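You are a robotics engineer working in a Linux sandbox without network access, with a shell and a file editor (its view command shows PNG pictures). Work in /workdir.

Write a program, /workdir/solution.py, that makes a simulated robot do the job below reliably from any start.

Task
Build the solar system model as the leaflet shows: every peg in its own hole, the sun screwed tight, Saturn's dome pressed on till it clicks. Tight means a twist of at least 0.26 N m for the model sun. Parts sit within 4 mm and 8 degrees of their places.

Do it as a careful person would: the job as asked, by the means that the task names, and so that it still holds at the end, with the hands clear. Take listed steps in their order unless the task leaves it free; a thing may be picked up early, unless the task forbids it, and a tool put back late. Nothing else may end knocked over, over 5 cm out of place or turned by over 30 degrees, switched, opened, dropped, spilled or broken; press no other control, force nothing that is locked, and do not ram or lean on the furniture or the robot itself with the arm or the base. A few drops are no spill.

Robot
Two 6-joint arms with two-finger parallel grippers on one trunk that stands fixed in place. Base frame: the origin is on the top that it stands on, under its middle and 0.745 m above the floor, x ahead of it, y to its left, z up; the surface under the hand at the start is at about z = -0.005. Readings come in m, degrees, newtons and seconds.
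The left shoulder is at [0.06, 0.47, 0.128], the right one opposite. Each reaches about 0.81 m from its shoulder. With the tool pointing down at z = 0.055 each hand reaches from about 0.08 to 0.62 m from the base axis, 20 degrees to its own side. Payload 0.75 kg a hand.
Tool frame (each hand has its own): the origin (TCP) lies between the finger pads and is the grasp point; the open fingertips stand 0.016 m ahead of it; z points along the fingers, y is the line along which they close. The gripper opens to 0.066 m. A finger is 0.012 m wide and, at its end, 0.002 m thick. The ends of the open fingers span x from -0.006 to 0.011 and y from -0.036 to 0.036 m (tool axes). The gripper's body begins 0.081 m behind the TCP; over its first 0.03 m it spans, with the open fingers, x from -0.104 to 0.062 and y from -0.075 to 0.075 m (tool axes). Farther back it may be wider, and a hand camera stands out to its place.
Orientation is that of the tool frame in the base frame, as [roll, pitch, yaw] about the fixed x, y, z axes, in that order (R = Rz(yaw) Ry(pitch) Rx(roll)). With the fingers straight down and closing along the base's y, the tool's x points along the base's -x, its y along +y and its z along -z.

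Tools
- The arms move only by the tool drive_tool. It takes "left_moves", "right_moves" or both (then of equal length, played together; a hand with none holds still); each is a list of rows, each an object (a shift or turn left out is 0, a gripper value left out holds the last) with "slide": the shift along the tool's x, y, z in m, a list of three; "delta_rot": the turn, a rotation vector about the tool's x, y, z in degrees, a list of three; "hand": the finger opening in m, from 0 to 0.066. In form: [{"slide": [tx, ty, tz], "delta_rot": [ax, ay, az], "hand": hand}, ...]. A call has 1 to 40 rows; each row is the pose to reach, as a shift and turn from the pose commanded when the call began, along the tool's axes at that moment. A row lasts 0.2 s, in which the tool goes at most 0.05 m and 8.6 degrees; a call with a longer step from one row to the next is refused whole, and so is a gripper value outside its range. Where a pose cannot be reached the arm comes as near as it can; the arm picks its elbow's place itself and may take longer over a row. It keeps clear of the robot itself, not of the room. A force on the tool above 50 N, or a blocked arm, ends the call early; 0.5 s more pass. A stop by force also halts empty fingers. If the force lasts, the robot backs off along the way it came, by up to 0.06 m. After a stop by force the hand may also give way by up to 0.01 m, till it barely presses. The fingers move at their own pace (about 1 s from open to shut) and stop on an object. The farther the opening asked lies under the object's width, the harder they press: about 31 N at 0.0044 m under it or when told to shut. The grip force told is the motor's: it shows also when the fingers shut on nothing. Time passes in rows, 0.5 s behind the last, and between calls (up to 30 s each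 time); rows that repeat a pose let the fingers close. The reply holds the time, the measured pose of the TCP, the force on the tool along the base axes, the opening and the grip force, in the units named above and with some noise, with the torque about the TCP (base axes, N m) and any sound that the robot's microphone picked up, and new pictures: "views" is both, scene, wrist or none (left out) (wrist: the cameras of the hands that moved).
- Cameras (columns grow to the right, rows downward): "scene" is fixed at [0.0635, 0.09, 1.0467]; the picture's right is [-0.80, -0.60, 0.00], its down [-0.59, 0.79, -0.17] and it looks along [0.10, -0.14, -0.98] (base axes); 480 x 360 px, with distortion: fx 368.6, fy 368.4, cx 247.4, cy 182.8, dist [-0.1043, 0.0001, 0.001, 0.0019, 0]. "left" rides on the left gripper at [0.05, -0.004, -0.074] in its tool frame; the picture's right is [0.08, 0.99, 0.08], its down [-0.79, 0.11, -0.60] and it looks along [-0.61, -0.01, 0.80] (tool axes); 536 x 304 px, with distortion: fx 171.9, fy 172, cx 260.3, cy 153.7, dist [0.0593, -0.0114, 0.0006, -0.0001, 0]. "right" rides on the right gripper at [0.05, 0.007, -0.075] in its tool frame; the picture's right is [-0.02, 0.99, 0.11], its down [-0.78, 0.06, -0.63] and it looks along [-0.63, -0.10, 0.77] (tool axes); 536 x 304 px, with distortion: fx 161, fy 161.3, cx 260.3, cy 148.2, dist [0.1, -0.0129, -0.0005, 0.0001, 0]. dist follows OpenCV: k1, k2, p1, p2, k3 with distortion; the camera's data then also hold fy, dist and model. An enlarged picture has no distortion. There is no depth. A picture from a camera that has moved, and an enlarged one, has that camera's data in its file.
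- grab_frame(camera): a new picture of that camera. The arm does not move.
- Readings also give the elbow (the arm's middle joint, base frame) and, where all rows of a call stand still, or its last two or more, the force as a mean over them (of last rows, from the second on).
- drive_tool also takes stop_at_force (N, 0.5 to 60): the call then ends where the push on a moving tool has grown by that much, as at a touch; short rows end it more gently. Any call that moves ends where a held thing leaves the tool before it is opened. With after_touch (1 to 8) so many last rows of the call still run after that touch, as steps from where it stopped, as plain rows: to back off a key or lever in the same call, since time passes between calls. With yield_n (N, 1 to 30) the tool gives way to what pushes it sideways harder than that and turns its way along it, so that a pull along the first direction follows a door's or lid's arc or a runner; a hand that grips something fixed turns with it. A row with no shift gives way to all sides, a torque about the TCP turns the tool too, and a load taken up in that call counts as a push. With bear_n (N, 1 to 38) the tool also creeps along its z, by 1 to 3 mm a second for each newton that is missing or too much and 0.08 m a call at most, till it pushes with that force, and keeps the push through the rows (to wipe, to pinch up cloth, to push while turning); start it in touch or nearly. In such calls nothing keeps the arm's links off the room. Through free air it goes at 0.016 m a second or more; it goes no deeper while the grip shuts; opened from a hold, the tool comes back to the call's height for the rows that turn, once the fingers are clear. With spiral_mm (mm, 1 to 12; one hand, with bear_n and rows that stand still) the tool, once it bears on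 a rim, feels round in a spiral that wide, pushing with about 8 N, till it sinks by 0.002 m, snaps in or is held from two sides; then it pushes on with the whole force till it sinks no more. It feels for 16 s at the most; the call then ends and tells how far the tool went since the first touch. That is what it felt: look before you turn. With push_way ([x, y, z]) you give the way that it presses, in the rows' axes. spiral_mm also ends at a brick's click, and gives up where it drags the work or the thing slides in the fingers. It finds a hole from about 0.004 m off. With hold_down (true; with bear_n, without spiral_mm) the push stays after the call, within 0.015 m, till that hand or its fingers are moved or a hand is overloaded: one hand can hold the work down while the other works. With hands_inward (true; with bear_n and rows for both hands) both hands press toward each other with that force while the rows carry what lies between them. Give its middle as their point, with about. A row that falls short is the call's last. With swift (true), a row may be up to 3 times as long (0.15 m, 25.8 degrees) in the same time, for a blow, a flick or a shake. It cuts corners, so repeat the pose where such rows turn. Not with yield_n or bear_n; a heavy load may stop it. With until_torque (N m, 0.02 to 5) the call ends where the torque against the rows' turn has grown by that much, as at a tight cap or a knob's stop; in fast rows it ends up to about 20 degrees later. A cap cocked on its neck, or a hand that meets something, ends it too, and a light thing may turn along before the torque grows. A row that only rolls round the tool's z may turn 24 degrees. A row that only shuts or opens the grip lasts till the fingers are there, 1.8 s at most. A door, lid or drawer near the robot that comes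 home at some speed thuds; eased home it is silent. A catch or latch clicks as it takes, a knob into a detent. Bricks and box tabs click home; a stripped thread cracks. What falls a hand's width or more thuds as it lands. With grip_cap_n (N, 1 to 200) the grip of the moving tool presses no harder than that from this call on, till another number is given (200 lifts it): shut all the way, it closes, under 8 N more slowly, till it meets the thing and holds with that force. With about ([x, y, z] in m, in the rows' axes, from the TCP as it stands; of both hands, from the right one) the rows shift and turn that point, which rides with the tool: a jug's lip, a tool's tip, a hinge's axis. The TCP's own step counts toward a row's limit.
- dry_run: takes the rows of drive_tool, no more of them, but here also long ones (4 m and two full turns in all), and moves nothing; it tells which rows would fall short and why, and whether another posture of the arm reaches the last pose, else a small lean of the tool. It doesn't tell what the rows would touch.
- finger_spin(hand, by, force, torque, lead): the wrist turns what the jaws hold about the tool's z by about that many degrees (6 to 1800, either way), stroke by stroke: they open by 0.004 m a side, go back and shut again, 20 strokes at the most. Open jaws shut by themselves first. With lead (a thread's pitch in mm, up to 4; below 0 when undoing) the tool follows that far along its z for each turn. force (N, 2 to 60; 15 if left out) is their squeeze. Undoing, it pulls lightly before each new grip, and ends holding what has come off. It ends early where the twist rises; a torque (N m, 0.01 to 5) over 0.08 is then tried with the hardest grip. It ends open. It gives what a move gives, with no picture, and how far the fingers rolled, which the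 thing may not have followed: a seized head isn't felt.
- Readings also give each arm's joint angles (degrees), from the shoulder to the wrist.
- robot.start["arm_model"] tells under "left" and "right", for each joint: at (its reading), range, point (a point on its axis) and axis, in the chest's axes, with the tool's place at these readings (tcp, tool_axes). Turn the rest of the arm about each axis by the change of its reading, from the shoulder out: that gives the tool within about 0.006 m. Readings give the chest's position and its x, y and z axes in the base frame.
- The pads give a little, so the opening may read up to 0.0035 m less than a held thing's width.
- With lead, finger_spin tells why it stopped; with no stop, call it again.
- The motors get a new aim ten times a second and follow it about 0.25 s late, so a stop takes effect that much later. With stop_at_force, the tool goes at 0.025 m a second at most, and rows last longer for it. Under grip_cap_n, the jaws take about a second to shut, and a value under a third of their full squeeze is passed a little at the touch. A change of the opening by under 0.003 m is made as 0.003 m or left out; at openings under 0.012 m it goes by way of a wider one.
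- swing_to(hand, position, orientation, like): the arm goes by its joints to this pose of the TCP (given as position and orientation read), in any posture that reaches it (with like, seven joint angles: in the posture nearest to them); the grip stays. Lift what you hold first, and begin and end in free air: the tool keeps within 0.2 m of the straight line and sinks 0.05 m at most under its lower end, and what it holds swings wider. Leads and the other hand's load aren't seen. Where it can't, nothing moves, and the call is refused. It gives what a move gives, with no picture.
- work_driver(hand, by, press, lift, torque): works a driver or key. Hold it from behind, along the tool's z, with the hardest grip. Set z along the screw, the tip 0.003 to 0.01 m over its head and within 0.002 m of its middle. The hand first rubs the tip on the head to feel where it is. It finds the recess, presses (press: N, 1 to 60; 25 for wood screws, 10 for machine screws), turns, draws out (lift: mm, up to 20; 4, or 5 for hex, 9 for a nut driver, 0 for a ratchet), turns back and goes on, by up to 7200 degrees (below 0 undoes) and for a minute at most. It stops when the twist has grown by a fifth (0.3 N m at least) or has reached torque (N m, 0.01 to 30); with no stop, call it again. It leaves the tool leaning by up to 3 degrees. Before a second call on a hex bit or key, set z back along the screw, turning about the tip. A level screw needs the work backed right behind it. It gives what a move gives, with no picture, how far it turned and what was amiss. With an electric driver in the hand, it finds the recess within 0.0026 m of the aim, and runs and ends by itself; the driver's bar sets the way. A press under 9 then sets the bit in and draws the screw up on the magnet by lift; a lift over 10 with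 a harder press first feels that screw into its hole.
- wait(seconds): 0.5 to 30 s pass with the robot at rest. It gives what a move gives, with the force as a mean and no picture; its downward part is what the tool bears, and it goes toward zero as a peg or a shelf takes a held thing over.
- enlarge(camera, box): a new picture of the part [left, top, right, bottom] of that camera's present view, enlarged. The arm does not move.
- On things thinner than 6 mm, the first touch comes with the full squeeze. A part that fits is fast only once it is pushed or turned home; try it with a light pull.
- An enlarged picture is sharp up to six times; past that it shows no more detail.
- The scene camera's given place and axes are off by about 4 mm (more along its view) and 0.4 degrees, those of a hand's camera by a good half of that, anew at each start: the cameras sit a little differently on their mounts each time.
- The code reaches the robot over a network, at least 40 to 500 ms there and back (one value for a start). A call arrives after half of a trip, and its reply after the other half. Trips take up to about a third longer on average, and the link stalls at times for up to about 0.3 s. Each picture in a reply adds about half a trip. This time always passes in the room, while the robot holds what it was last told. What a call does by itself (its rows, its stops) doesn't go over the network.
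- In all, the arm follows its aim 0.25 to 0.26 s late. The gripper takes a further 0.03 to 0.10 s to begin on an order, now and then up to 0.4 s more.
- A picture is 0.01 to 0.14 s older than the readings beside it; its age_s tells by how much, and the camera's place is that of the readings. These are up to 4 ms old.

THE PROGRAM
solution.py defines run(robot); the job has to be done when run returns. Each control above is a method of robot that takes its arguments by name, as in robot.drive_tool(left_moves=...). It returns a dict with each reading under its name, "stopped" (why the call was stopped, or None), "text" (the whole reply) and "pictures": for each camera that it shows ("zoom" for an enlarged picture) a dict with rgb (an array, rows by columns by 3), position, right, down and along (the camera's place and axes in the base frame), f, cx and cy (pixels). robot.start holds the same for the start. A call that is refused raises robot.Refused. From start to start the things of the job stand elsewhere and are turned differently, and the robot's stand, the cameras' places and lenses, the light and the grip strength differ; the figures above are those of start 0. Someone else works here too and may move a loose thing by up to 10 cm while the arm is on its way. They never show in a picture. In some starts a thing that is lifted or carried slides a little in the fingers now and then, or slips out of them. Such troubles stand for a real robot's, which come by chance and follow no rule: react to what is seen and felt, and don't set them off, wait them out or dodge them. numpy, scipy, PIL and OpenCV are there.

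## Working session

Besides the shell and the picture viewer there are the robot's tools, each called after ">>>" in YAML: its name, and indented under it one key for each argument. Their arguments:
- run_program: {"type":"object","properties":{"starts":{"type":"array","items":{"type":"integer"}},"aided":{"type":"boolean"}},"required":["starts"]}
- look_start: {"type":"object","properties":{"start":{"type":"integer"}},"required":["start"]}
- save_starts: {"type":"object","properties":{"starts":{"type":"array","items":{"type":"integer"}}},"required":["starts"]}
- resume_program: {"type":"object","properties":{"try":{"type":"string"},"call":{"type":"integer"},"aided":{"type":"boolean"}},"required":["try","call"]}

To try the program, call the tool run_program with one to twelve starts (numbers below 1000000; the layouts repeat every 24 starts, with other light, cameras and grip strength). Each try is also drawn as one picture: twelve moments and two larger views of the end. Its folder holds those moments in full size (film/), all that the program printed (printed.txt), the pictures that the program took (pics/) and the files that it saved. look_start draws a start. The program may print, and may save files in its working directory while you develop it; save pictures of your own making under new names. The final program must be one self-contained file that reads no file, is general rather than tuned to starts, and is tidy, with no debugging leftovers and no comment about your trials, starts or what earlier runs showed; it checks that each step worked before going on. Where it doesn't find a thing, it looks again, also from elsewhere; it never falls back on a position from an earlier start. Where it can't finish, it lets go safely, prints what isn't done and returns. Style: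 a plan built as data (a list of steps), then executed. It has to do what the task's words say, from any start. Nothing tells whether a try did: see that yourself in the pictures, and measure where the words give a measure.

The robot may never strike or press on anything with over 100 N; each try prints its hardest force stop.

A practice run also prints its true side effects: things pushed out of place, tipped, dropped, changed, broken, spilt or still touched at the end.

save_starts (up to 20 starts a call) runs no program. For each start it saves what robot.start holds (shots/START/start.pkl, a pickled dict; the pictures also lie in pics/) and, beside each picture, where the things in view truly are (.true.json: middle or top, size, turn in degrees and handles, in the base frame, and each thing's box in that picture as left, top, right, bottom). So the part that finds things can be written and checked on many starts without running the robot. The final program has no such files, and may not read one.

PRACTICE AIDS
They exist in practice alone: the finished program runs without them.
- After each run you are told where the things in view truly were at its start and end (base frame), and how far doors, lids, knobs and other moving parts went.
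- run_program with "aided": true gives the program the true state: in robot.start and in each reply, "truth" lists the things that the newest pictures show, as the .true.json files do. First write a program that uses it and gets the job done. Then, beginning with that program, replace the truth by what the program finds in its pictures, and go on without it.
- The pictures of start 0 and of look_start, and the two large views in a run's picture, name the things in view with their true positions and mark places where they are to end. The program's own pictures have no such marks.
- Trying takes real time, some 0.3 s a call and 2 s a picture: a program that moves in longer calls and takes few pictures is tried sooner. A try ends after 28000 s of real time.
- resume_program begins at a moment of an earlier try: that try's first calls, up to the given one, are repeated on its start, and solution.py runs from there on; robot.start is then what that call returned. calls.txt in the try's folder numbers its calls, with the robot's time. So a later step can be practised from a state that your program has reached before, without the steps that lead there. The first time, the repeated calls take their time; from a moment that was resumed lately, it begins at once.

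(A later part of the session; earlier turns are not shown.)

```bash
cd /workdir && cat src/50_job.py
```

```text
# ------------------------------------------------------------------ the job

# Poses of the left hand (the right one mirrors them): x, y, z, heading and tilt in degrees.
REST = (.28, .45, .22, 0, 0)
SURVEY = [(.29, .05, .20, -20, 0), (.19, .02, .15, 10, 20), (.21, .05, .18, -160, 5),
          (.14, .20, .18, -70, 15), (.12, .30, .20, 10, 0), (.24, .42, .20, -120, 0),
          (.27, .42, .19, 0, 5), (.42, .42, .19, -70, 0), (.33, .24, .18, 0, 10),
          (.37, .20, .17, -110, 15)]
CARRIER = {'ring': 'bowl', 'dome': 'ring'}
GAPS = [.024, .018, .013, .008, .003]
# Twists in N m as read, which includes up to 0.15 of the wrist's own friction.
TIGHT, THREAD_END = .42, .6


class Trouble(Exception):
    """Something did not work out; the step may be tried again."""


class Builder:
    """Knows where things are, and has a method for each kind of step in PLAN."""

    def __init__(self, robot):
        self.arms = [Arm(robot, side) for side in ('left', 'right')]
        self.arm = self.disc = self.board = self.leaflet = self.calibration = None
        self.parts, self.done = {}, []
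        self.mirages = []     # what was taken for a part from afar and is none
        self.tried = []       # places and tool axes; a second try there is made with other axes

    @property
    def fitted(self):
        return [name for action, name in self.done if action == 'fit']

    @property
    def snapped(self):
        return any('snap' in arm.heard for arm in self.arms)

    # -- getting about

    def terrain(self, without=None):
        parts = [part for part in self.parts.values() if part.name != without]
        return Terrain(self.board, self.leaflet, self.disc, parts, self.tried)

    def use(self, arm):
        """Make room for this arm (or for none) by sending the one at work to its rest."""
        if self.arm not in (None, arm):
            self.travel(np.multiply(REST[:3], [1, self.arm.sign, 1]), tool_axes(0.))
        self.arm = arm

    def route(self, p, R):
        """The lowest safe path from over the hand to over that pose, or None.

        It may bow to either side, and may keep the hand from turning close to its ends.
        """
        arm = self.arm
        terrain, ends = self.terrain(), [arm.pose(), (p, R)]
        inner = [(place + .4 * flat(self.disc.origin - place), axes) for place, axes in ends]
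        points = np.r_[hand_points(arm.opening), arm.load.bounds() if arm.load else [TCP]]
        bends, vias = (0, -.04, .04, -.08, .08), ([], inner[:1], inner[1:], inner)
        best, found = .6, None
        for bend, via in itertools.product(bends, vias):
            path, axes = arm.arc([ends[0], *via, ends[1]])
            bow = np.sin(np.linspace(0, np.pi, len(path)))[:, None]
            path += bend * bow * unit(flat(path - arm.shoulder))
            level = (path[:, 2] + terrain.depths(path, axes, points)[-1]).max() + .018
            path[:, 2] = np.linspace(max(level, path[0, 2]), max(level, p[2]), len(path))
            cost = level + abs(bend) / 2 + .02 * len(via) - 2 * min(0, arm.leeway(path, axes).min())
            if cost < best:
                best, found = cost, (path, axes)
        dbg('  travel', mm(p), found and (mm(found[0][[0, -1], 2]), len(found[0]), round(arm.leeway(*found).min() / DEG)), 'cost', round(best, 3))
        return found

    def travel(self, p, R, opening=None):
        """Rise, cross, and come down to the pose."""
        arm, route = self.arm, self.route(p, R)
        if route is None:
            raise Trouble('there is no free way for the hand')
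        path, axes = route
        stopped = path[0, 2] > arm.place_of()[2] + .003 and arm.slide(path[0], pace=.025)
        arm.reset_aim()
        stopped = stopped or arm.follow((path, axes), opening=opening)
        if stopped or path[-1, 2] > p[2] + .003 and arm.slide(p, R, pace=.02):
            raise Trouble('the arm was stopped on its way')

    # -- looking

    def calibrate(self, arm):
        if self.disc is None:
            ahead = np.array([.31, 0, .02])
            self.disc = Disc.find(arm.look(ahead + circle(8) * [.15, .24, 0]), ahead)
            if self.disc is None:
                return
            self.calibration = Calibration(self.arms, self.disc)
        view = arm.look(self.disc.world(.115 * circle(12)))
        covariance = self.disc.track(view) if self.disc.snap(view) else None
        if covariance is None and len(self.calibration.sights[arm]) > 2:
            view.place()
            covariance = self.disc.track(view)
        if covariance is not None:
            self.calibration.add(view, covariance)

    def survey(self, _=None):
        """Take pictures all over the table and find the parts; the first time, calibrate too."""
        self.use(None)
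        views = []
        for arm in self.arms:
            arm.swing(*REST)
            arm.reset_aim()
        for arm in self.arms:
            arm.grip(OPEN)
            for pose in SURVEY:
                arm.swing(*pose)
                views += arm.scan()
                if self.board is None:
                    self.calibrate(arm)
            arm.swing(*REST)
        if self.disc is None or min(map(len, self.calibration.sights.values())) < 4:
            self.disc = None
            raise Trouble('the orbit disc was not seen well enough')
        self.board = self.board or Disc(self.disc.origin, self.disc.yaw, self.disc.scale)
        dbg('disc', self.disc.origin, self.disc.yaw / DEG, self.disc.scale, [len(s) for s in self.calibration.sights.values()])
        for view in views:
            view.place()
        self.leaflet = find_leaflet(views, self.board)
        self.note_parts([name for name in SHAPES if name not in self.fitted], views)

    def note_parts(self, names, views, hints=(), least=0.):
        """Find these parts where nothing else is known to be."""
        terrain = self.terrain()
        may_overlap = names + [name for name in self.fitted if name in SATURN]
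        taken = self.mirages + [p for p in self.parts.values() if p.name not in may_overlap]

        def possible(part):
            free = all(norm(part.centre - other.centre) > other.radius for other in taken)
            return free and terrain.allows(part)

        found = find_parts(names, views, self.disc, possible, hints) if views else {}
        dbg('found', *[f'{n}{mm(p.centre).round().astype(int).tolist()} t{p.tilt / DEG:.0f} m{p.match:.2f}' for n, p in found.items()])
        self.parts.update({name: part for name, part in found.items() if part.match > least})

    def go_round(self, centre, distance):
        """Take the camera to several sides of a place, pausing at each."""
        terrain, point = self.terrain(), distance * UP
        axes = SPINS[:, None] @ tool_axes(0., np.arange(0, 41, 10) * DEG)
        axes = axes.reshape(4, -1, 3, 3)[:, :15]
        costs = {arm: terrain.rate(arm, centre, axes, point, OPEN, 0) for arm in self.arms}
        self.use(min(self.arms, key=lambda arm: np.minimum(costs[arm].min(1), 8).sum()))
        sides = [R[cost.argmin()] for R, cost in zip(axes, costs[self.arm]) if cost.min() < 8]
        for R in sorted(sides, key=lambda R: self.arm.joints(centre - R @ point, R)[5]):
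            if self.route(centre - R @ point, R):
                self.travel(centre - R @ point, R, OPEN)
                yield self.arm

    def locate(self, name):
        """The part's pose; a lost one is sought near its last place, then everywhere."""
        if name in self.parts and self.parts[name].match == 0:
            last = self.parts[name]
            sides = self.go_round(flat(last.centre) + self.disc.origin * UP, .13)
            views = [view for arm in sides for view in arm.scan()]
            del self.parts[name]
            self.note_parts([name], views, [last, self.seat(last, name)[0]], .55)
        if name not in self.parts:
            self.survey()
        if name not in self.parts:
            self.mirages.clear()
            raise Trouble(f'the {name} is nowhere to be seen')
        part = self.parts[name]
        if part.tilt > 10 * DEG or part.match < .65 or name == 'sun' and not self.sits(part, name):
            self.inspect(part)
        return self.parts[name]

    def inspect(self, part):
        """Settle the part's pose by close pictures from several sides."""
        room = part.centre + (max(part.length, part.radius) + .006) * np.r_[SIX_WAYS, circle(8)]
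        views = [arm.look(room) for arm in self.go_round(part.centre, .06 + part.radius)]
        if len(views) > 1:
            seen = self.parts[part.name] = part.recognise(views, self.terrain().allows)
            dbg('inspected', part.name, mm(seen.centre), seen.axis, round(seen.match, 2), len(views))
            if seen.match < .45:
                self.mirages.append(part)
                self.lose(part, 'did not show from nearby')

    def lose(self, part, how):
        """Keep only the part's last place, and have its steps done again."""
        self.parts[part.name] = part.at(part.centre, part.axis)
        self.done = [step for step in self.done if step[1] != part.name]
        raise Trouble(f'the {part.name} {how}')

    def see(self, part, slack=.02):
        """A fresh fit of the part, from where the hand is."""
        seen = part.refit(self.arm.look(part.bounds(.01)), slack)
        dbg('  see', part.name, mm(seen.centre - part.centre), 'foot', mm(seen.foot - part.foot), 'tilt', round(seen.tilt / DEG, 1), 'match', round(seen.match, 2))
        if seen.match < .38 or norm(seen.centre - part.centre) > .007:
            self.lose(part, 'is not where it was')
        self.parts[part.name] = seen
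        return seen

    def see_disc(self, near):
        """Place the disc anew, most exactly near that point, and with it all that it carries."""
        view = self.arm.look(self.disc.world(.115 * circle(12)))
        for shift in .005 * scatter(UP, 3):
            view.place(shift)
            if self.disc.track(view) is not None:
                break
        else:
            view = self.arm.look()
            if not self.disc.snap(view) or self.disc.track(view) is None:
                dbg('  NO TRACK')
                return
        C, M = self.arm.camera(view.joints)
        D = M @ view.M.T
        yaw = rotvec(D)[2]
        R = turn(2, yaw)
        shift = C + D @ (near - view.C) - R @ near
        dbg('  disc', mm(shift + R @ near - near), (rotvec(D) / DEG).round(2))
        self.disc = Disc(shift + R @ self.disc.origin, self.disc.yaw + yaw, self.disc.scale)
        for name in self.fitted:
            self.parts[name] = self.parts[name].moved(shift, R)

    def check_hold(self):
        arm = self.arm
        if not arm.holds(arm.load):
            part, arm.load = arm.held(), None
            below = flat(part.centre) + self.disc.origin * UP
            self.lose(part.at(below), 'slipped out of the fingers')

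    def see_load(self):
        """Measure how the part sits in the fingers."""
        self.check_hold()
        arm = self.arm
        part, (p, R) = arm.held(), arm.pose()
        seen = part.refit(arm.look(part.bounds(.012)), .02, held=True)
        dbg('  load', mm(R.T @ (seen.centre - p)), 'moved', mm(R.T @ (seen.centre - part.centre)), 'foot', mm(R.T @ (seen.foot - part.foot)), 'match', round(seen.match, 2), arm.reading('grip_width'))
        if seen.match > .45:
            arm.load = seen.moved(-R.T @ p, R.T)

    # -- places

    def seat(self, part, hole):
        """The part as it is let go at that place, and how far it has sunk in or on by then."""
        axis, scale = UP, self.disc.scale
        if hole in HOLES:
            foot, sunk = self.disc.world(HOLES[hole] - HOLE_DEPTH * UP), scale * HOLE_DEPTH
        elif hole == 'sun':
            foot, sunk = self.disc.world(THREAD_START * UP), scale * (STUD_HEIGHT - THREAD_START)
        elif hole == 'ring':
            bowl = self.parts['bowl']
            foot, axis, sunk = bowl.centre, bowl.axis, scale * PIN_HEIGHT
        else:
            ring, gap = self.parts['ring'], 0 if self.snapped else SNAP_TRAVEL
            foot, axis = ring.centre + (ring.top + gap) * ring.axis, ring.axis
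            sunk = scale * PIN_HEIGHT - 2 * ring.top - gap
        return part.at(foot + part.length * axis, axis, self.disc.origin[2] + .001), sunk

    def sits(self, part, hole):
        """Whether the part is at that place, given the play of a peg in its hole."""
        off = part.centre - self.seat(part, hole)[0].centre
        return -.003 - THREAD_START < off[2] < .003 and norm(flat(off)) < .0055

    def resting_places(self, part, tilts):
        """Poses of the part, so far off the upright, on a free and level spot for each arm."""
        spots = block(np.arange(.08, .42, .02), np.arange(-.34, .35, .02), [0.])
        terrain = self.terrain(part.name)
        ground = terrain.maps[-1][terrain.cells(spots[:, None] + np.r_[.04 * circle(12), [TCP]])]
        for arm in self.arms:
            distance = norm(spots - [.15, .15 * arm.sign, 0], axis=1)
            best = np.argmin(30 * np.ptp(ground, axis=1) + distance)
            for tilt, heading in itertools.product(tilts, circle(8)):
                cos, sin = np.cos(tilt), np.sin(tilt)
                height = max(part.length * cos + part.rods[0, 0] * sin, part.radius * sin)
                axis = cos * UP + sin * heading
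                yield part.at(spots[best] + (ground[best].max() + height) * UP, axis)

    def choose_move(self, part):
        """A grasp, and where it takes the part: to its place, or to a stop for a new grasp."""
        terrain, goal = self.terrain(part.name), self.seat(part, part.name)[0]
        direct = best_grasp(terrain, self.arms, part, goal)
        moves, stops = [(direct.cost, direct, goal, part.name)], []
        if direct.cost > 8 and part.name in HOLES:
            empty = [hole for hole in HOLES if hole not in self.fitted + [part.name]]
            stops += [(self.seat(part, hole)[0], hole, 3) for hole in empty]
        if direct.cost > 16 and part.tilt > 30 * DEG:
            stops += [(stop, None, 8) for stop in self.resting_places(part, [part.lying_tilt])]
        for stop, hole, bother in stops:
            first = best_grasp(terrain, self.arms, part, stop)
            second = best_grasp(terrain, self.arms, stop, goal)
            moves.append((first.cost + second.cost + bother, first, stop, hole))
        cost, grasp, stop, hole = min(moves, key=lambda move: move[0])
        dbg('MOVE', part.name, 'to', hole, grasp.arm.side, 'cost', round(cost, 1), 'direct', round(direct.cost, 1), 'tilt', round(angle_between(grasp.axes[:, 2], -UP) / DEG), 'axis in tool', grasp.axes.T @ part.axis, mm(grasp.point))
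        if cost > 50:
            raise Trouble(f'the hands cannot get at the {part.name}')
        return grasp, stop, hole

    # -- handling

    def pick(self, part, grasp):
        _, arm, R, point = grasp
        self.tried.append((part.centre, R))
        self.use(arm)
        self.travel(part.centre - R @ (point + (part.radius + .02) * UP), R, opening_for(part))
        part = self.see(part)
        arm.approach(part.centre, R, point, R[:, 2], np.subtract(GAPS, GAPS[-1]))
        if norm(arm.place_of(point) - part.centre) > .006:
            self.let_go(part)
            self.lose(part, 'could not be reached that way')
        p, R = arm.pose()
        arm.grip(0)
        dbg('  shut', arm.reading('grip_width'), round(2 * part.radius, 4), arm.reading('ft_force'))
        if not arm.holds(part):
            self.let_go(part)
            self.lose(part, 'was missed by the fingers')
        load = self.parts.pop(part.name).moved(-R.T @ p, R.T)
        arm.load = load.at(load.centre * [1, 0, 1], load.axis)
        arm.slide(p + .03 * UP, R, touch=True)
        self.see_load()

    def let_go(self, part):
        arm = self.arm
        arm.grip(opening_for(part))
        arm.load, self.parts[part.name] = None, part
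        p, R = arm.pose()
        arm.slide(p - (part.radius + .02) * R[:, 2], R, pace=.008, touch=True)

    def best_axes(self, terrain, goal):
        """The cost and the tool's axes of the best way to hold the load as the goal."""
        load, down = self.arm.load, tool_axes(0.)
        R = tip_over(UP, goal.axis) @ SPINS @ tip_over(down @ load.axis, UP) @ down
        cost = terrain.rate_holding(self.arm, goal.moved(.003 * UP), R, load.centre)
        return cost.min(), R[cost.argmin()]

    def carry(self, goal, height):
        """Bring the load so high over its goal.  Gives the tool's axes."""
        cost, R = self.best_axes(self.terrain(), goal)
        dbg('  carry cost', round(cost, 1))
        if cost > 60:
            raise Trouble(f'the {goal.name} sits badly in the fingers')
        self.travel(goal.foot + height * UP - R @ self.arm.load.foot, R)
        return R

    def lay_down(self, goal):
        dbg('LAY', goal.name, mm(goal.centre), round(goal.tilt / DEG))
        R = self.carry(goal, .03)
        self.see_load()
        self.arm.approach(goal.centre, R, self.arm.load.centre, -UP, GAPS + [-.001, -.004])
        self.let_go(goal)

    def empty_hand(self):
        """Lay down what is still held after some trouble, as nearly at rest as the hand can."""
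        if self.arm is None or self.arm.load is None:
            return
        self.check_hold()
        load, terrain = self.arm.load, self.terrain()
        at_rest = load.lying_tilt if load.name in HOLES else 0.

        def cost(goal):
            return self.best_axes(terrain, goal)[0] + 10 * abs(goal.tilt - at_rest)

        tilts = np.linspace(at_rest, angle_between(load.axis, -UP), 5)
        self.lay_down(min(self.resting_places(load, tilts), key=cost))

    def insert(self, hole):
        """Set the load into its hole or onto its pin, and let go of it there."""
        arm, R = self.arm, None
        for attempt in range(8):
            goal, sunk = self.seat(arm.load, hole)
            if R is None:
                R = self.carry(goal, sunk + .032)
            if hole in CARRIER:    # step aside, so that the load does not hide the pin
                lookout = goal.foot + (sunk + .04) * UP - flat(R @ [.033, 0, .045])
                arm.slide(lookout, R, arm.load.foot)
            self.see_disc(goal.foot)
            if hole in CARRIER:
                self.see(self.parts[CARRIER[hole]])
            self.see_load()
            before, goal = goal, self.seat(arm.load, hole)[0]
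            tip, axis = arm.load.foot, R @ arm.load.axis
            if norm(goal.foot - before.foot) > .008 or angle_between(axis, goal.axis) > 7 * DEG:
                R = None
                continue
            R, mouth = tip_over(axis, goal.axis) @ R, goal.foot + sunk * goal.axis
            sight = unit(flat(mouth - arm.camera(arm.angles)[0]))
            aside = .0012 * (attempt > 3) * (-1) ** attempt * sight
            gaps = GAPS + list(-np.arange(.002, sunk + .005, .004))
            arm.approach(mouth + aside, R, tip, -goal.axis, gaps)
            entered = mouth[2] - (.75 if hole in HOLES else .55) * sunk
            if arm.place_of(tip)[2] > entered and attempt >= 2 and hole in HOLES:
                arm.drive([arm.aim] * 3, bear_n=5, spiral_mm=3, push_way=(R.T @ -UP).tolist())
                dbg('  spiral', mm(arm.place_of(tip) - mouth), arm.reading('ft_force'))
            elif goal.foot[2] + .002 < arm.place_of(tip)[2] < mouth[2] - .002:
                arm.press(6, tip)
                dbg('  pressed', mm(arm.place_of(tip) - mouth), arm.reading('ft_force'))
            dbg('  in', attempt, mm(arm.place_of(tip) - mouth), 'of', mm(sunk), arm.reading('ft_force'))
            self.check_hold()
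            if arm.place_of(tip)[2] < entered and norm(flat(arm.place_of(tip) - mouth)) < .006:
                arm.press(0, tip)
                return self.let_go(goal)
            arm.slide(flat(arm.place_of(tip)) + (mouth[2] + .034) * UP, R, tip, touch=True)
            arm.reset_aim()
            if attempt in (3, 7):
                self.tried.append((goal.centre, R))
                R = None
        raise Trouble(f'the {goal.name} does not go into its place')

    # -- the steps

    def fit(self, name):
        """Put the part in its place."""
        for _ in range(4):
            part = self.locate(name)
            if self.sits(part, name):
                return
            grasp, goal, hole = self.choose_move(part)
            self.pick(part, grasp)
            if hole is None:
                self.lay_down(goal)
                continue
            self.insert(hole)
            self.see_disc(goal.foot)
            goal, sunk = self.seat(part, hole)
            part = self.see(goal)
            if hole not in CARRIER:
                part.axis = unit(part.centre - goal.foot - sunk / 2 * UP)
        raise Trouble(f'the {name} does not sit right')

    def screw(self, name):
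        """Turn the sun down its thread in strokes, bearing on it so that the disc stays put."""
        self.use(min(self.arms, key=lambda arm: norm(arm.shoulder - self.disc.origin)))
        arm, point = self.arm, .007 * UP
        for _ in range(8):
            sun = self.parts[name]
            x, y, _ = sun.centre - arm.shoulder
            R = tool_axes(np.arctan2(y, x)) @ turn(2, -155 * DEG)
            self.travel(sun.centre + .04 * UP - R @ point, R, OPEN)
            self.see_disc(self.disc.origin)
            upright = sun.at(self.parts[name].centre, UP, self.disc.origin[2] + .001)
            sun = self.see(upright, slack=.001)
            to_go = (sun.foot - self.disc.origin)[2] / (self.disc.scale * THREAD_PITCH) * 2 * np.pi
            arm.approach(sun.centre, R, point, -UP, np.subtract(GAPS, GAPS[-1]))
            arm.grip(0)
            arm.press(9, point)
            dbg('stroke', mm(sun.foot - self.disc.origin), 'to go', round(to_go / DEG), arm.reading('ft_force'), arm.reading('grip_width'))
            free = min(arm.aim[5] + to_go - 80 * DEG, JOINT_LIMITS[5, 1])
            if free > arm.aim[5]:
                arm.roll(free, 14 * DEG, until_torque=.2)
                dbg('  rolled', round(arm.angles[5] / DEG), arm.reading('wrist_torque'), arm.reading('ft_force'), arm.reading('grip_width'))
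            twist = self.tighten(point) if arm.aim[5] < JOINT_LIMITS[5, 1] - 10 * DEG else 0
            arm.roll(arm.angles[5])
            arm.press(0, point)
            self.let_go(sun)
            self.see_disc(self.disc.origin)
            sun = self.see(self.parts[name], slack=.001)
            dbg('tight', twist, mm(sun.foot - self.disc.origin))
            if twist >= TIGHT and (sun.foot - self.disc.origin)[2] < .0015:
                return
        raise Trouble('the sun does not get tight')

    def tighten(self, point):
        """Turn on in small steps.  Gives the twist reached, or 0 if the stroke ends first."""
        arm, strain, most = self.arm, 0, 0
        arm.press(11, point)
        while arm.aim[5] < JOINT_LIMITS[5, 1]:
            twist = arm.reading('wrist_torque')[2]
            dbg('    twist', round(arm.angles[5] / DEG, 1), twist, arm.reading('ft_force'))
            strain, most = strain + max(0, twist - .3), max(most, twist)
            if twist >= THREAD_END or strain > 2:
                return most
            if twist > .3:
                arm.press(11 + 4 * strain, point)
            arm.roll(arm.aim[5] + (1 if twist > .17 else 2.5) * DEG)
        return 0

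    def click(self, name):
        """Press on the dome with the shut fingertips until it is heard to snap home."""
        if self.snapped:
            return
        dome, terrain, tips = self.parts[name], self.terrain(name), np.array([.003, 0, .016])
        axes = (SPINS[:, None] @ tool_axes(0., [0, .2, .4])).reshape(-1, 3, 3)
        costs = {arm: terrain.rate(arm, dome.centre + dome.top * UP, axes, tips, .03, .02)
                 for arm in self.arms}
        self.use(min(self.arms, key=lambda arm: costs[arm].min()))
        arm, R = self.arm, axes[costs[self.arm].argmin()]
        self.travel(dome.centre + (dome.top + .03) * UP - R @ tips, R, .04)
        dome = self.see(dome)
        top = dome.centre + dome.top * UP
        arm.grip(0)
        arm.approach(top, R, tips, -UP, GAPS + [-.001, -.004])
        anchor = top
        for newtons in range(8, 41, 4):
            arm.press(newtons, tips, flat(anchor - arm.place_of(tips)))
            dbg('  press', newtons, mm(arm.place_of(tips) - top), arm.reading('ft_force'), arm.heard)
            drift = arm.place_of(tips) - top
            anchor = anchor - .7 * drift
            if 'snap' in arm.heard or norm(drift) > .009:
                break
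        arm.press(0, tips)
        arm.slide(top + .03 * UP, R, tips, touch=True)
        arm.grip(OPEN)
        if 'snap' not in arm.heard:
            raise Trouble('the dome did not click')

    def review(self, _):
        """Look at the finished model from all sides; what is out of place is fitted again."""
        views = []
        for arm in self.go_round(self.disc.origin, .14):
            views += arm.scan()
        self.see_disc(self.disc.origin)
        for name in [name for name in self.fitted if name != 'bowl']:
            part, reaches = self.parts[name], (.003, .0015, .001)
            if name == 'dome':
                part, reaches = self.seat(part, name)[0], (.001, .001)
            near = best_views(views, part.centre, part.radius)
            seen = part.at(part.centre, part.axis).fit(near, reaches, rods=bool(part.prints))
            dbg('  review', name, mm(seen.centre - self.seat(seen, name)[0].centre), round(seen.match, 2))
            if seen.match < .35 or name != 'ring' and not self.sits(seen, name):
                self.lose(part, 'is out of its place')
            self.parts[name] = seen


# Each step names a method of Builder and what it is done to, in the order of the leaflet.
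PLAN = [('survey', 'table'),
        ('fit', 'sun'), ('screw', 'sun'),
        ('fit', 'venus'), ('fit', 'mercury'),
        ('fit', 'mars'), ('fit', 'moon'), ('fit', 'earth'),
        ('fit', 'neptune'), ('fit', 'uranus'), ('fit', 'jupiter'),
        ('fit', 'bowl'), ('fit', 'ring'), ('fit', 'dome'), ('click', 'dome'),
        ('review', 'model')]


def run(robot):
    """Carry out PLAN, always the first step that is not done; each one gets five tries."""
    def attempt(action, *arguments):
        try:
            action(*arguments)
        except (Trouble, robot.Refused) as trouble:
            print('Trouble:', trouble)
            dbg('TROUBLE', trouble)
            return False
        return True

    builder, pending, failures = Builder(robot), PLAN, Counter()
    while pending and failures[pending[0]] < 5:
        action, name = step = pending[0]
        dbg('STEP', *step)
        if attempt(builder.empty_hand) and attempt(getattr(builder, action), name):
            builder.done.append(step)
        else:
            failures[step] += 1
        pending = [step for step in PLAN if step not in builder.done]
    attempt(builder.empty_hand)
    attempt(builder.use, None)
    print('Not done: ' + ', '.join(map(' '.join, pending)) if pending else 'The model is built.')
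```

View /workdir/runs/026_start137/film.png

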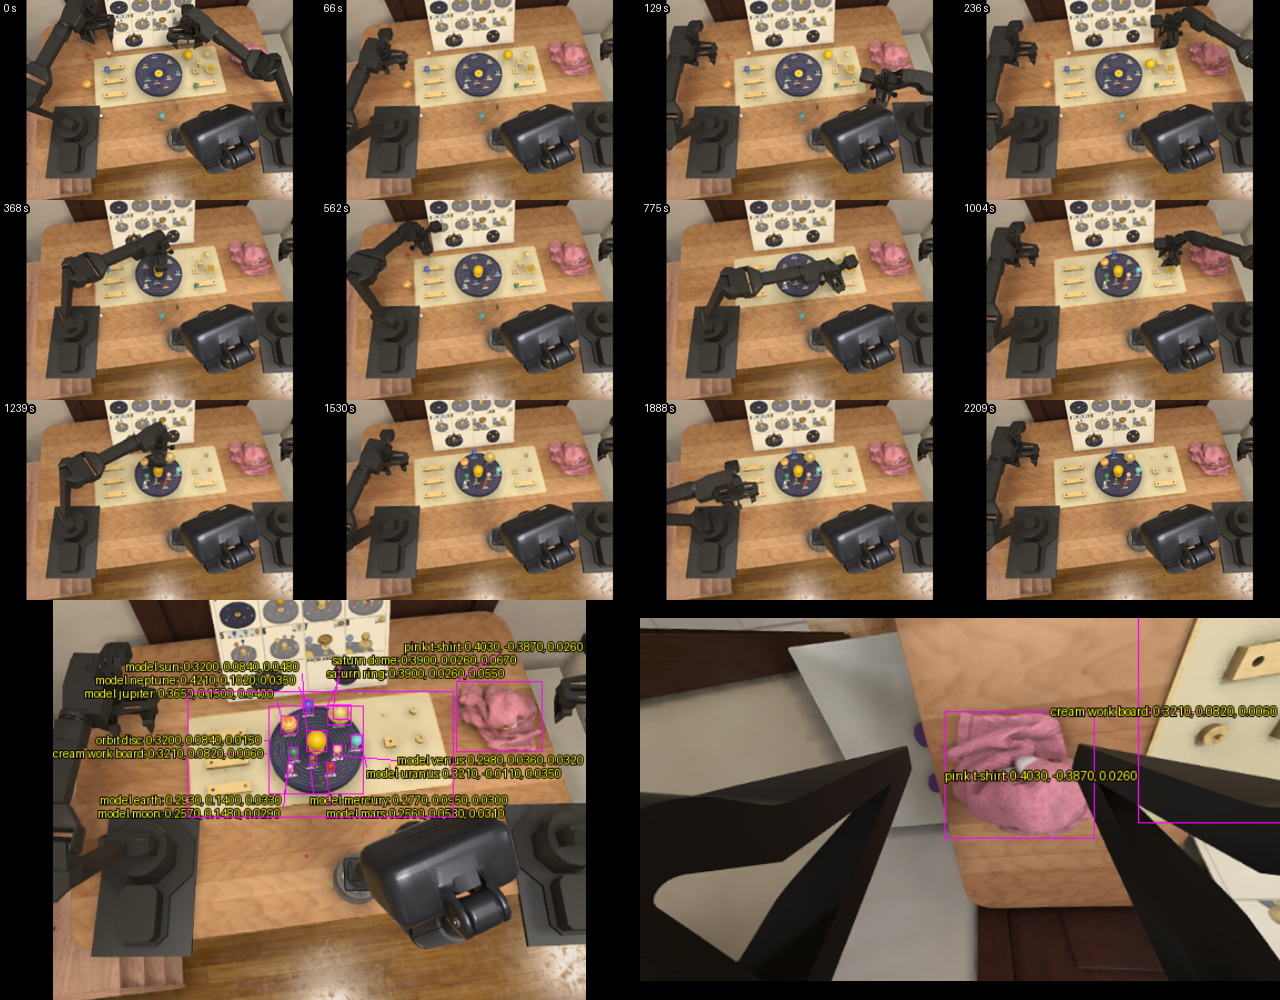

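```bash
cd /workdir && cat exp/verify.py && cat exp/rev.py && cat exp/pic.py && cat dev/replay.py && ls runs/026_start137/film
```

```text
import sys,numpy as np
H=dict(mercury=(46,250),venus=(55,330),earth=(64,200),mars=(74,290),jupiter=(83.2,140),bowl=(91,45),uranus=(99,355),neptune=(106.1,95),moon=(93.1,218.95),ring=(91,45),sun=(0,0),dome=(91,45))
R=dict(mercury=8,venus=11,earth=12,mars=9.5,jupiter=21,uranus=15,neptune=14.5,moon=7)
for line in sys.stdin:
    n,dz,*c=line.strip().split(';'); P={k:np.array(v.split(),float) for k,v in zip(H,c) if v.strip()}
    m=np.array([H[k][0]*np.exp(1j*np.radians(H[k][1])) for k in P]); p=np.array([complex(*v[:2]) for v in P.values()])
    x=np.linalg.lstsq(np.c_[m,m*0+1],p,rcond=None)[0]; s=abs(x[0]); r=abs(p-x[0]*m-x[1])
    h=[P[k][2]-float(dz)-s*(5-14+(40+1.6*R[k])/2) for k in R if k in P]
    print(n,len(P),'parts  scale %.3f  worst xy %.1f mm  peg height err %.1f..%.1f  sun over disc %.1f  dome over ring %.1f'%(s,r.max(),min(h),max(h),(P['sun'][2]-float(dz))/s,(P['dome'][2]-P['ring'][2])/s))
import sys; sys.path.insert(0,'/workdir/dev')
from sets import *; import show,plot
m=load_src(); ims=[]
for s,b,vs in load_sets(m,sys.argv[1],'review'):
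    o=[]
    for name in b.fitted:
        p=b.parts[name]; bv=m.best_views(vs,p.centre,p.radius); q=p.at(p.centre,p.axis).fit(bv,rods=name in m.SATURN)
        o.append(f'{name[:3]}{len(bv)}:{q.match:.2f}')
        if name=='dome':
            r=b.parts['ring']; d=p.at(r.centre+(r.top+p.length)*r.axis,r.axis); c=d.centre; d.fit(bv,(.001,.001)); o.append(f'{d.match:.2f} {m.mm(d.centre-c)}'); ims+=[show.crop(m,v,d) for v in bv[:4]]
        b.parts[name]=q
    print(s['id'],*o)
plot.grid(ims,6)
import sys; sys.path.insert(0,'/workdir/dev')
from replay import *; import plot
ims=[]
for a in sys.argv[1:]:
    run,*ns=a.split(':'); log=load_log('/workdir/runs/'+run.replace('s','_start'))
    for n in ns: ims.append(rgb(log[int(n)][2]['pictures']['zoom'])[:,:,::-1].copy())
plot.grid(ims,3)
import pickle,glob,cv2,numpy as np,sys,types
np.set_printoptions(precision=4,suppress=True,linewidth=200)
def load_src(extra=()):
    m=types.ModuleType('sol'); sys.modules['sol']=m; m.dbg=print; m.mm=lambda x:np.round(np.asarray(x)*1000,1)
    for f in sorted(glob.glob('/workdir/src/*.py'))+list(extra): exec(compile(open(f).read(),f,'exec'),m.__dict__)
    return m
class End(BaseException): pass
def zooms(run): return sorted(glob.glob(run+'/pics/*zoom.png'),key=lambda f:int(f.split('/')[-1].split('_')[0]))
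def load_log(run):
    log=pickle.load(open(run+'/log.pkl','rb'))
    new=[l[2]['pictures']['zoom'] for l in log if l[0]=='enlarge' and 'refused' not in l[2] and 'file' not in l[2]['pictures']['zoom']]
    for p,f in zip(new[::-1],zooms(run)[::-1]): p['file']=f
    for c,p in log[0][2]['pictures'].items(): p.setdefault('file',f'{run}/pics/000_{c}.png')
    return log
def rgb(p): return cv2.imread(p['file'])[:,:,::-1].copy()
class Replay:
    class Refused(Exception): pass
    def __init__(s,run,stop=10**9):
        s.log=load_log(run); s.i=0; s.stop=stop; s.truth={}
        s.start=s.log[0][2]; s.tr(s.start)
        for c,p in s.start['pictures'].items(): p['rgb']=rgb(p)
    def tr(s,r):
        for t in r.get('truth') or []: s.truth[t['name'].split()[-1]]=t
    def __getattr__(s,name):
        if name.startswith('__'): raise AttributeError(name)
        def f(**kw):
            s.i+=1
            if s.i>=len(s.log) or s.i>s.stop or s.log[s.i][0]!=name: raise End(s.i,name)
            r=s.log[s.i][2]
            if 'refused' in r: raise s.Refused(r['refused'])
            s.tr(r)
            if name=='enlarge':
                p=r['pictures']['zoom']; r=dict(r); r['pictures']={'zoom':dict(p,rgb=rgb(p))}
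            return r
        return f
00_0s.png
01_66s.png
02_129s.png
03_236s.png
04_368s.png
05_562s.png
06_775s.png
07_1004s.png
08_1239s.png
09_1530s.png
10_1888s.png
11_2209s.png
```

```bash
cd /workdir && cat src/10_kit.py src/25_parts.py
```

```text
"""Build the solar system model with two arms and their hand cameras.

The printed orbit disc is the reference for everything: each picture of it locates the
camera, and those pictures calibrate both arms.  The loose parts are found by their outlines
in many pictures.  PLAN lists the leaflet's steps; each one is carried out, checked by
camera or by feel, and tried again if need be.  Lengths are in metres, angles in radians.
"""
import itertools
from collections import Counter, namedtuple
from functools import cached_property

import cv2
import numpy as np
from numpy.linalg import norm
from scipy.spatial.transform import Rotation

DEG = np.pi / 180
UP = np.array([0., 0., 1.])
SIX_WAYS = np.r_[np.eye(3), -np.eye(3)]


# ------------------------------------------------------------------ geometry

def unit(v):
    return v / (norm(v, axis=-1, keepdims=True) + 1e-12)


def dot(a, b):
    return np.sum(a * b, axis=-1)


def within(x, low, high):
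    return (low < x) & (x < high)


def flat(v):
    return v * [1, 1, 0]


def angle_between(a, b):
    return np.arccos(np.clip(dot(unit(a), unit(b)), -1, 1))


def polar(radius, degrees):
    return radius * np.array([np.cos(degrees * DEG), np.sin(degrees * DEG), 0.])


def circle(n):
    """n unit vectors round the z axis."""
    a = np.arange(n) * 2 * np.pi / n
    return np.stack([np.cos(a), np.sin(a), 0 * a], -1)


def block(xs, ys, zs):
    return np.stack(np.meshgrid(xs, ys, zs), -1).reshape(-1, 3)


def turn(axis, angle):
    """Rotation matrices about coordinate axis 0, 1 or 2."""
    angle = np.asarray(angle, float)
    i, j = (axis + 1) % 3, (axis + 2) % 3
    R = np.zeros(angle.shape + (3, 3))
    R[..., axis, axis] = 1
    R[..., i, i] = R[..., j, j] = np.cos(angle)
    R[..., j, i], R[..., i, j] = np.sin(angle), -np.sin(angle)
    return R


def rot(vector):
    return Rotation.from_rotvec(vector).as_matrix()


def rotvec(R):
    return Rotation.from_matrix(R).as_rotvec()


def inv(R):
    return np.swapaxes(R, -1, -2)


def tip_over(a, b):
    """The smallest rotation that takes direction a to direction b."""
    return rot(unit(np.cross(a, b)) * angle_between(a, b)[..., None])


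def scatter(normal, rings):
    """Points one apart, in rings round the origin, in the plane with this normal."""
    points = np.concatenate([n * circle(5 * n + 1) for n in range(rings + 1)])
    return points @ tip_over(UP, normal).T


def tool_axes(heading, tilt=0.):
    """The fingers point down, then lean by tilt toward heading, where the camera looks."""
    return turn(2, heading) @ turn(1, np.pi - np.asarray(tilt))


def robust_step(J, error, prior, floor, start, likely=0.):
    """Solve J x = error, ignoring outliers; prior is how far each unknown may lie from likely."""
    x, scale, pull = np.zeros(J.shape[1]), start, (floor / np.asarray(prior)) ** 2
    for _ in range(10):
        left = error - J @ x
        scale = max(floor, min(scale, 3 * np.median(abs(left))))
        weighted = J.T / (1 + (left / scale) ** 2) ** 2
        H = weighted @ J + np.diag(pull)
        x = np.linalg.solve(H, weighted @ error + pull * likely)
    return x, error - J @ x, H


# ------------------------------------------------------------------ the kit
# Its proportions; the common scale is measured.  Places are in the disc's frame: the origin
# is the middle of its face and the lettering reads along x.

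DISC_RADIUS, BOARD_HALF = .12, np.array([.33, .14])
BOARD_LEVEL, TABLE_LEVEL = -.02, -.026
# The board's racks and stands: middle, half sizes and top.
FIXTURES = [(-.23, y, .054, .014, -.006) for y in (.07, -.005, -.08)] + [
    (.23, -.08, .054, .014, -.006), (.19, -.005, .014, .014, -.006), (.19, .08, .004, .004, -.008),
    (.27, .08, .009, .009, 0), (.27, -.004, .012, .012, 0)]
LEAFLET_HALF, LEAFLET_SLOPE = .21, 2.
STUD_HEIGHT, THREAD_START, THREAD_PITCH = .012, .0073, .0025
HOLE_DEPTH, PIN_HEIGHT, SNAP_TRAVEL = .014, .0111, .002
ORBITS = [.0459, .0549, .06395, .07395, .083, .091, .09905, .106]
SPOT_RADIUS, MARK_RADIUS, HOLE_RADIUS = .0202, .0082, .0039
HOLES = {'mercury': polar(.046, 250), 'venus': polar(.055, 330), 'earth': polar(.064, 200),
         'mars': polar(.074, 290), 'jupiter': polar(.0832, 140), 'bowl': polar(.091, 45),
         'uranus': polar(.099, 355), 'neptune': polar(.1061, 95), 'moon': polar(.0931, 218.95)}

# A part is a ball, of which the span between two heights exists, and rods (radius, bottom,
# top) on one axis.  Heights count from the ball's centre.  Prints are circles (radius, height,
# step) where the surface turns brighter (1) or darker (-1) away from its top.
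Shape = namedtuple('Shape', 'radius span rods colour prints', defaults=[()])


def peg(radius):
    end = -.04 - .6 * radius
    return [(.00355, end + .001, 0), (.0025, end, 0)]


def stripes(radius, latitudes):
    """The edges of dark stripes round a ball, from the bottom up."""
    return [(*polar(radius, degrees)[:2], (-1) ** i) for i, degrees in enumerate(latitudes)]


def planet(radius, colour, latitudes=()):
    return Shape(.99 * radius, (-radius, radius), peg(radius), colour, stripes(radius, latitudes))


SHAPES = {
    'sun': Shape(.025, (-.025, .025), [(.012, -.036, 0)], (.78, .61, .13)),
    'mercury': planet(.008, (.74, .55, .39)),
    'venus': planet(.011, (.71, .53, .46)),
    'earth': planet(.012, [(.41, .79, .43), (.30, .70, .64)]),
    'moon': planet(.007, (.61, .59, .53)),
    'mars': planet(.0095, (.93, .28, .22)),
    'jupiter': planet(.021, (.79, .53, .30), [-16, -.7, 6, 21.3, 31.5, 45, 54]),
    'uranus': planet(.015, (.37, .69, .62)),
    'neptune': planet(.0145, (.32, .47, .82)),
    'bowl': Shape(.0168, (-.017, 0),
                  peg(.017) + [(.0168, 0, 0), (.004, 0, .0101), (.003, 0, PIN_HEIGHT)],
                  (.66, .61, .44)),
    'ring': Shape(.0293, (0, 0), [(.0293, -.002, .002)], (.72, .60, .35),
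                  [(r, .002, (-1) ** i) for i, r in enumerate([.0201, .0217, .0251, .0267])]),
    'dome': Shape(.0169, (0, .017), [(.0169, -.004, 0)], (.68, .61, .41),
                  stripes(.017, [20.5, 23.7, 31.7, 36, 43, 48, 56, 61, 67, 72])),
}
SATURN = ('bowl', 'ring', 'dome')


# ------------------------------------------------------------------ the loose parts

def spread_directions(n):
    z, azimuth = np.linspace(1, -.85, n), np.arange(n) * np.pi * (3 - 5 ** .5)
    return np.c_[np.sqrt(1 - z * z)[:, None] * np.c_[np.cos(azimuth), np.sin(azimuth)], z]


DIRECTIONS = spread_directions(5000)


class Part:
    """One part: its ball's centre and its upward axis.  What lies under floor is hidden."""

    def __init__(self, name, scale, centre, axis=UP, floor=-np.inf):
        shape = SHAPES[name]
        self.name, self.scale, self.centre, self.axis = name, scale, centre, axis
        self.radius, self.floor = scale * shape.radius, floor
        self.span, self.rods = scale * np.array(shape.span), scale * np.array(shape.rods)
        self.prints = [(scale * r, scale * height, step) for r, height, step in shape.prints]
        self.length, self.top = -self.rods[:, 1].min(), max(self.span[1], self.rods[:, 2].max())
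        self.match = self.support = 0.

    def at(self, centre, axis=UP, floor=-np.inf):
        return Part(self.name, self.scale, centre, axis, floor)

    def moved(self, shift, R=np.eye(3)):
        return self.at(shift + R @ self.centre, R @ self.axis)

    @property
    def foot(self):
        return self.centre - self.length * self.axis

    @property
    def tilt(self):
        return angle_between(self.axis, UP)

    @property
    def lying_tilt(self):
        return np.arccos((self.radius - self.rods[0, 0]) / self.length)

    @property
    def least_height(self):
        """How near its centre can come to the ground."""
        return min(self.radius, self.length, self.top)

    def bounds(self, margin=.004):
        return np.r_[self.centre + (1.2 * self.radius + margin) * SIX_WAYS,
                     self.foot + (self.rods[0, 0] + margin) * SIX_WAYS]

    def on_ball(self, X):
        return norm(X - self.centre, axis=-1) < 1.05 * self.radius

    def contains(self, X):
        height = (X - self.centre) @ self.axis
        far2 = dot(X - self.centre, X - self.centre)
        inside = (far2 < (self.radius - 1e-4) ** 2) & within(height, *self.span)
        for radius, bottom, top in self.rods:
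            inside |= (far2 - height ** 2 < (radius - 1e-4) ** 2) & within(height, bottom, top)
        return inside

    def outline(self, view, rods, prints):
        """The edges that this view would show: points, the directions across them, and steps."""
        sight = self.centre - view.C
        round_sight = circle(48) @ tip_over(UP, sight).T
        sine = min(self.radius / norm(sight), .9)
        X = self.radius * (np.sqrt(1 - sine ** 2) * round_sight - sine * unit(sight))
        exists = within(X @ self.axis, *self.span) | (not rods)
        lines = [(X[exists], np.cross(sight, round_sight)[exists], 0)]
        circles = list(self.prints) if prints else []
        for radius, bottom, top in self.rods if rods else []:
            circles += [(radius, height, 0) for height in {bottom, top or bottom}]
            side = np.cross(self.axis, sight)
            sine, side = min(radius / norm(side), 1), unit(side)
            core = np.arange(bottom + .001, top, .002)[:, None] * self.axis
            for way in (1, -1):
                spoke = way * np.sqrt(1 - sine ** 2) * side + sine * np.cross(self.axis, side)
                lines.append((core + radius * spoke, np.tile(way * self.axis, (len(core), 1)), 0))
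        spokes = circle(48) @ tip_over(UP, self.axis).T
        for radius, height, step in circles:
            some = spokes[::3 if radius < .01 else 1]
            lines.append((height * self.axis + radius * some, np.cross(some, self.axis), step))
        X, T, steps = (np.concatenate(column) for column in
                       zip(*[(self.centre + X, T, np.full(len(X), step)) for X, T, step in lines]))
        rays = unit(X - view.C)
        hidden = self.contains(X - np.geomspace(.0007, .07, 22)[:, None, None] * rays).any(0)
        grazing = (steps != 0) & (self.span[1] > 0) & (dot(unit(X - self.centre), rays) > -.35)
        merging = ~self.on_ball(X) & (abs(norm(np.cross(rays, sight), axis=1) - self.radius) < .001)
        seen = view.shows(X) & ~hidden & ~grazing & ~merging & (X[:, 2] > self.floor)
        return X[seen], unit(np.cross(T, rays))[seen], steps[seen]

    def edge_offsets(self, view, reach, rods=True):
        """Outline points, their normals, pixels per metre and each edge's offset (or nan)."""
        prints = rods and (reach <= .002 or self.name != 'dome')
        X, N, steps = self.outline(view, rods, prints)
        if len(X) == 0:
            return X, N, X[:, 0], X[:, 0]
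        uv = view.pixel(X)
        n = (view.pixel(X + 1e-4 * N) - uv) / 1e-4
        zoom, n = norm(n, axis=1), unit(n)
        span, gap = np.maximum(zoom * reach, 2.5), np.maximum(.8, zoom * .00015)[:, None, None]
        line = uv[:, None] + (np.linspace(-1, 1, 25) * span[:, None])[..., None] * n[:, None]
        along = n[:, None, ::-1] * [1.5, -1.5]
        a, b = (sum((sample(view.rgb, line + gap * (way * n[:, None] + k * along)) + 10.) ** 2
                    for k in (-1, 0, 1)) for way in (1, -1))
        slope = (a - b) / a.mean(1, keepdims=True) ** .75
        response = np.where(steps[:, None] == 0, norm(slope, axis=-1),
                            np.maximum(0, .6 * steps[:, None] * slope.sum(-1)))
        response *= 1 - .5 * np.linspace(-1, 1, 25) ** 2
        at, place, ok = peak(response)
        ok &= response[at] > .5 + 2 * np.percentile(response, 15, axis=1)
        return X, N, zoom, np.where(ok, place * span, np.nan)

    def offset_to(self, other):
        return np.r_[other.centre - self.centre, np.cross(self.axis, other.axis)]

    def fit(self, views, reaches=(.003, .0015, .001), rods=True, slack=.2, expected=None):
        """Move the part onto its edges in these views; match becomes the share that is found.

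        Beside the pose, the unknowns are how thick the ball and the rods look and each view's aim.
        """
        for reach in reaches:
            rows, errors = [], []
            for i, view in enumerate(views):
                X, N, zoom, error = self.edge_offsets(view, reach, rods)
                on_ball, aims = self.on_ball(X), np.zeros((len(X), 2 * len(views)))
                aims[:, 2 * i:2 * i + 2] = N @ view.M[:, :2] * norm(self.centre - view.C)
                J = np.c_[N, np.cross(X - self.centre, N), on_ball, ~on_ball, aims]
                weight = np.minimum(1, (2500 / zoom) ** .5)
                rows.append(J * (zoom * weight)[:, None])
                errors.append(error * weight)
            error = np.concatenate(errors + [[]])
            found = np.isfinite(error)
            if found.sum() < 12:
                self.match, self.support = 0., -np.inf
                return self
            back = np.r_[self.offset_to(expected or self), np.zeros(2 + 2 * len(views))]
            shift = np.hypot(.0006 if expected else .005, norm(back[:3]))
            lean = np.hypot(slack, norm(back[3:]) / 2)
            prior = np.repeat([shift, lean, .00007, .0004], [3, 3, 2, 2 * len(views)])
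            x, left, _ = robust_step(np.concatenate(rows)[found], error[found], prior,
                                     floor=.35, start=3000 * reach, likely=back)
            self.centre, self.axis = self.centre + x[:3], rot(x[3:6]) @ self.axis
        self.match = (abs(left) < max(.6, 35 * self.radius)).sum() / (len(error) + 10)
        self.support = (self.match - .5) * (len(error) + 10)
        return self

    def proof(self, view, rods=True):
        """How much of the outline parts two colours, with a warm one inside the rods."""
        X, N, zoom, error = self.edge_offsets(view, .0007, rods)
        if self.match == 0 or len(X) == 0:
            return -np.inf
        beside = np.array([X + .0012 * N, X - .0012 * N])
        outer, inner = np.sqrt(sample(view.rgb, view.pixel(beside)) + 10.)
        proof = np.minimum(norm(outer - inner, axis=1) / 1.5, 1) * (abs(error) < .4 + .00015 * zoom)
        cold = (inner[:, 2] > inner[:, 0]) & ~self.on_ball(X)
        return np.sum(np.where(cold, -1, proof - .2))

    def refit(self, view, slack, held=False):
        """The best fit in one view near this pose; slack is how far its axis may be off."""
        def merit(part, rods):
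            evidence = part.support if self.prints else part.proof(view, rods)
            return evidence - 2 * np.log(1 + (norm(part.foot - self.foot) / .002) ** 2)

        def best_of(poses, rods):
            tries = [self.at(*pose, self.floor).fit([view], (.002, .001, .0007), rods, slack, self)
                     for pose in poses]
            return max(tries, key=lambda part: merit(part, rods))

        shifts = scatter(view.tool[1][:, 1], 5) if held else scatter(self.centre - view.C, 3)
        slips = np.outer(np.arange(-.01, .011, .004), self.axis)
        poses = [(self.centre + shift, self.axis) for shift in np.r_[.003 * shifts, slips]]
        best = best_of(poses, self.name in SATURN + ('jupiter',))
        for spread in [.15, .075] if slack > .01 else []:
            axes = unit(best.axis + spread * scatter(best.axis, 3))
            best, poses = best_of(poses + [(best.centre, axis) for axis in axes], True), poses[:1]
        return best

    def likely_axes(self, views, count=6):
        """The axes for which both sides of the peg or collar would lie on edges."""
        radius = self.rods[0, 0]
        heights = np.linspace(self.radius + .001, self.length - .002, 5)[:, None, None]
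        score = 0
        for view in views:
            sight = self.centre - view.C
            side = unit(np.cross(DIRECTIONS, sight))
            for way in (1, -1):
                X = self.centre - heights * DIRECTIONS + way * radius * side
                a, b = (np.sqrt(sample(view.rgb, view.pixel(X + step * side)) + 10.)
                        for step in (-.0015, .0015))
                beside = angle_between(X - view.C, sight) > (self.radius + .002) / norm(sight)
                contrast = np.minimum(norm(a - b, axis=-1), 2) - 1
                score += (contrast * (beside & view.shows(X))).sum(0)
        axes = []
        for _ in range(count):
            axes.append(DIRECTIONS[np.argmax(score)])
            score = np.where(DIRECTIONS @ axes[-1] > .98, -np.inf, score)
        return axes

    def recognise(self, views, possible):
        """Fit a part of which only the rough place is known."""
        def merit(part):
            return possible(part), part.support

        views = best_views(views, self.centre, self.radius)
        tries = [self.at(self.centre, self.axis, self.floor).fit(views, (.001, .001))]
        if self.name in SATURN:
            upright = self.at(self.centre).fit(views, (.004, .0025, .0015), slack=.001)
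            tries.append(upright.fit(views, (.001, .001)))
        if self.length > self.radius:
            ball = self.at(self.centre).fit(views, (.004, .002, .001), rods=False)
            if ball.match > (.25 if self.name == 'bowl' else .42):
                axes = ball.likely_axes(views)
                axes += [unit(unit(flat(axis)) * np.tan(self.lying_tilt) + UP) for axis in axes[:2]]
                tries += [self.at(ball.centre, axis).fit(views) for axis in axes + [UP, self.axis]]
        for _ in range(3):    # a short collar is caught only from nearly the right axis
            best = max(tries, key=merit)
            if self.name == 'sun' and .5 < best.match < .85:
                axes = unit(best.axis + .15 * scatter(best.axis, 2))
                tries += [self.at(best.centre, axis).fit(views) for axis in axes]
        return max(tries, key=merit)

    def colour_error(self, views):
        """How far the ball's hue lies from its usual ones."""
        spots = self.centre + self.radius * np.r_[.35 * circle(8), .7 * circle(12)]
        seen = [sample(v.rgb, v.pixel(spots[None]))[0][v.shows(spots)] + 1.
                for v in best_views(views, self.centre, self.radius)]
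        hues = unit(np.concatenate(seen + [np.zeros((1, 3))]))
        return norm(np.median(hues, axis=0) - SHAPES[self.name].colour, axis=-1).min()


def best_views(views, centre, radius, count=6):
    """The pictures, from different places, that show most of a ball there."""
    points = centre + radius * SIX_WAYS
    rated = [(v.shows(points).mean() ** 2 * v.f ** .3 / norm(centre - v.C), v)
             for v in views if v.inside(v.pixel(centre))]
    chosen = []
    for rating, view in sorted(rated, key=lambda pair: -pair[0]):
        if rating > 0 and all(norm(view.C - other.C) > .01 for other in chosen):
            chosen.append(view)
    return chosen[:count]


class EdgeVotes:
    """Proposes places for round things: each edge votes for the centres that would explain it."""

    def __init__(self, views):
        self.edges = []
        for view in views:
            rays, across, widths = view.edges()
            sectors = (np.arctan2(across[:, 1], across[:, 0]) * 4 / np.pi + 8).astype('i1')
            columns = view.C[None], rays, across, unit(flat(across)), widths
            self.edges.append([sectors] + [column.T.astype('f4', order='C') for column in columns])

    def places(self, radius, height, is_ball, count):
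        radius, height, cell = np.float32([radius, height, .001 + radius / 10])
        corner, shape = np.array([[-.05], [-.6]], 'f4'), (int(.75 / cell), int(1.2 / cell))
        votes = np.zeros((*shape, 8), 'f4')
        for edges, way in itertools.product(self.edges, (1, -1)):
            sectors, eye, rays, across, level, widths = edges
            start = eye + way * radius * (across if is_ball else level)
            far = (height - start[2]) / rays[2]
            i, j = ((start[:2] + far * rays[:2] - corner) / cell).astype('i4')
            ok = (far > 0) & (i > 0) & (j > 0) & (i < shape[0]) & (j < shape[1])
            index = (i * shape[1] + j) * 8 + ((sectors + 2 * way) & 7)
            np.add.at(votes.ravel(), index[ok], (far * widths)[ok])
        votes = cv2.GaussianBlur(votes, (3, 3), .7) / radius
        score = np.log(votes + .03).mean(2) - .5 * np.log(cv2.blur(votes, (9, 9)) + .03).mean(2)
        tops = np.argwhere(score == cv2.dilate(score, np.ones((7, 7))))
        tops = tops[np.argsort(-score[tops[:, 0], tops[:, 1]])[:count]]
        return [(score[tuple(top)], np.r_[corner[:, 0] + cell * (top + .5), height])
                for top in tops]


def find_parts(names, views, disc, possible, hints=()):
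    """The named parts that show in the views at possible places.

    Hints are poses to try first, for a lost part; that one may also lie on top of something.
    """
    def guesses(part):
        yield from hints
        low = disc.world([0, 0, TABLE_LEVEL])[2] + part.least_height
        standing = part.length + (STUD_HEIGHT if hints else -.018)
        high = disc.origin[2] + max(standing, part.least_height)
        kinds = {'ring': [False], 'bowl': [False, True]}.get(part.name, [True])
        places = [place for height in np.arange(high, low - .002, -.003) for is_ball in kinds
                  for place in votes.places(part.radius, height, is_ball, 30)]
        tried = []
        for _, centre in sorted(places, key=lambda place: -place[0]):
            new = all(norm(centre - other) > .008 for other in tried)
            if new and possible(part.at(centre, -UP)):
                tried.append(centre)
                yield part.at(centre)

    votes, found, parts = EdgeVotes(views), [], {}
    queues = {name: guesses(Part(name, disc.scale, None)) for name in names}
    for count in (30, 30, 60):
        doubtful = [queues[name] for name in names if name not in parts or parts[name].match < .7]
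        for guess in [guess for queue in doubtful for guess in itertools.islice(queue, count)]:
            if guess.colour_error(views) < .28:
                part = guess.recognise(views, possible)
                if part.match > .4 and possible(part):
                    found.append((part.match - part.colour_error(views), part))
        parts = {}
        for rating, part in sorted(found, key=lambda pair: -pair[0]):
            free = all(norm(part.centre - other.centre) > max(part.radius, other.radius)
                       for other in parts.values())
            if rating > .3 and free and part.name not in parts:
                parts[part.name] = part
    return parts
```

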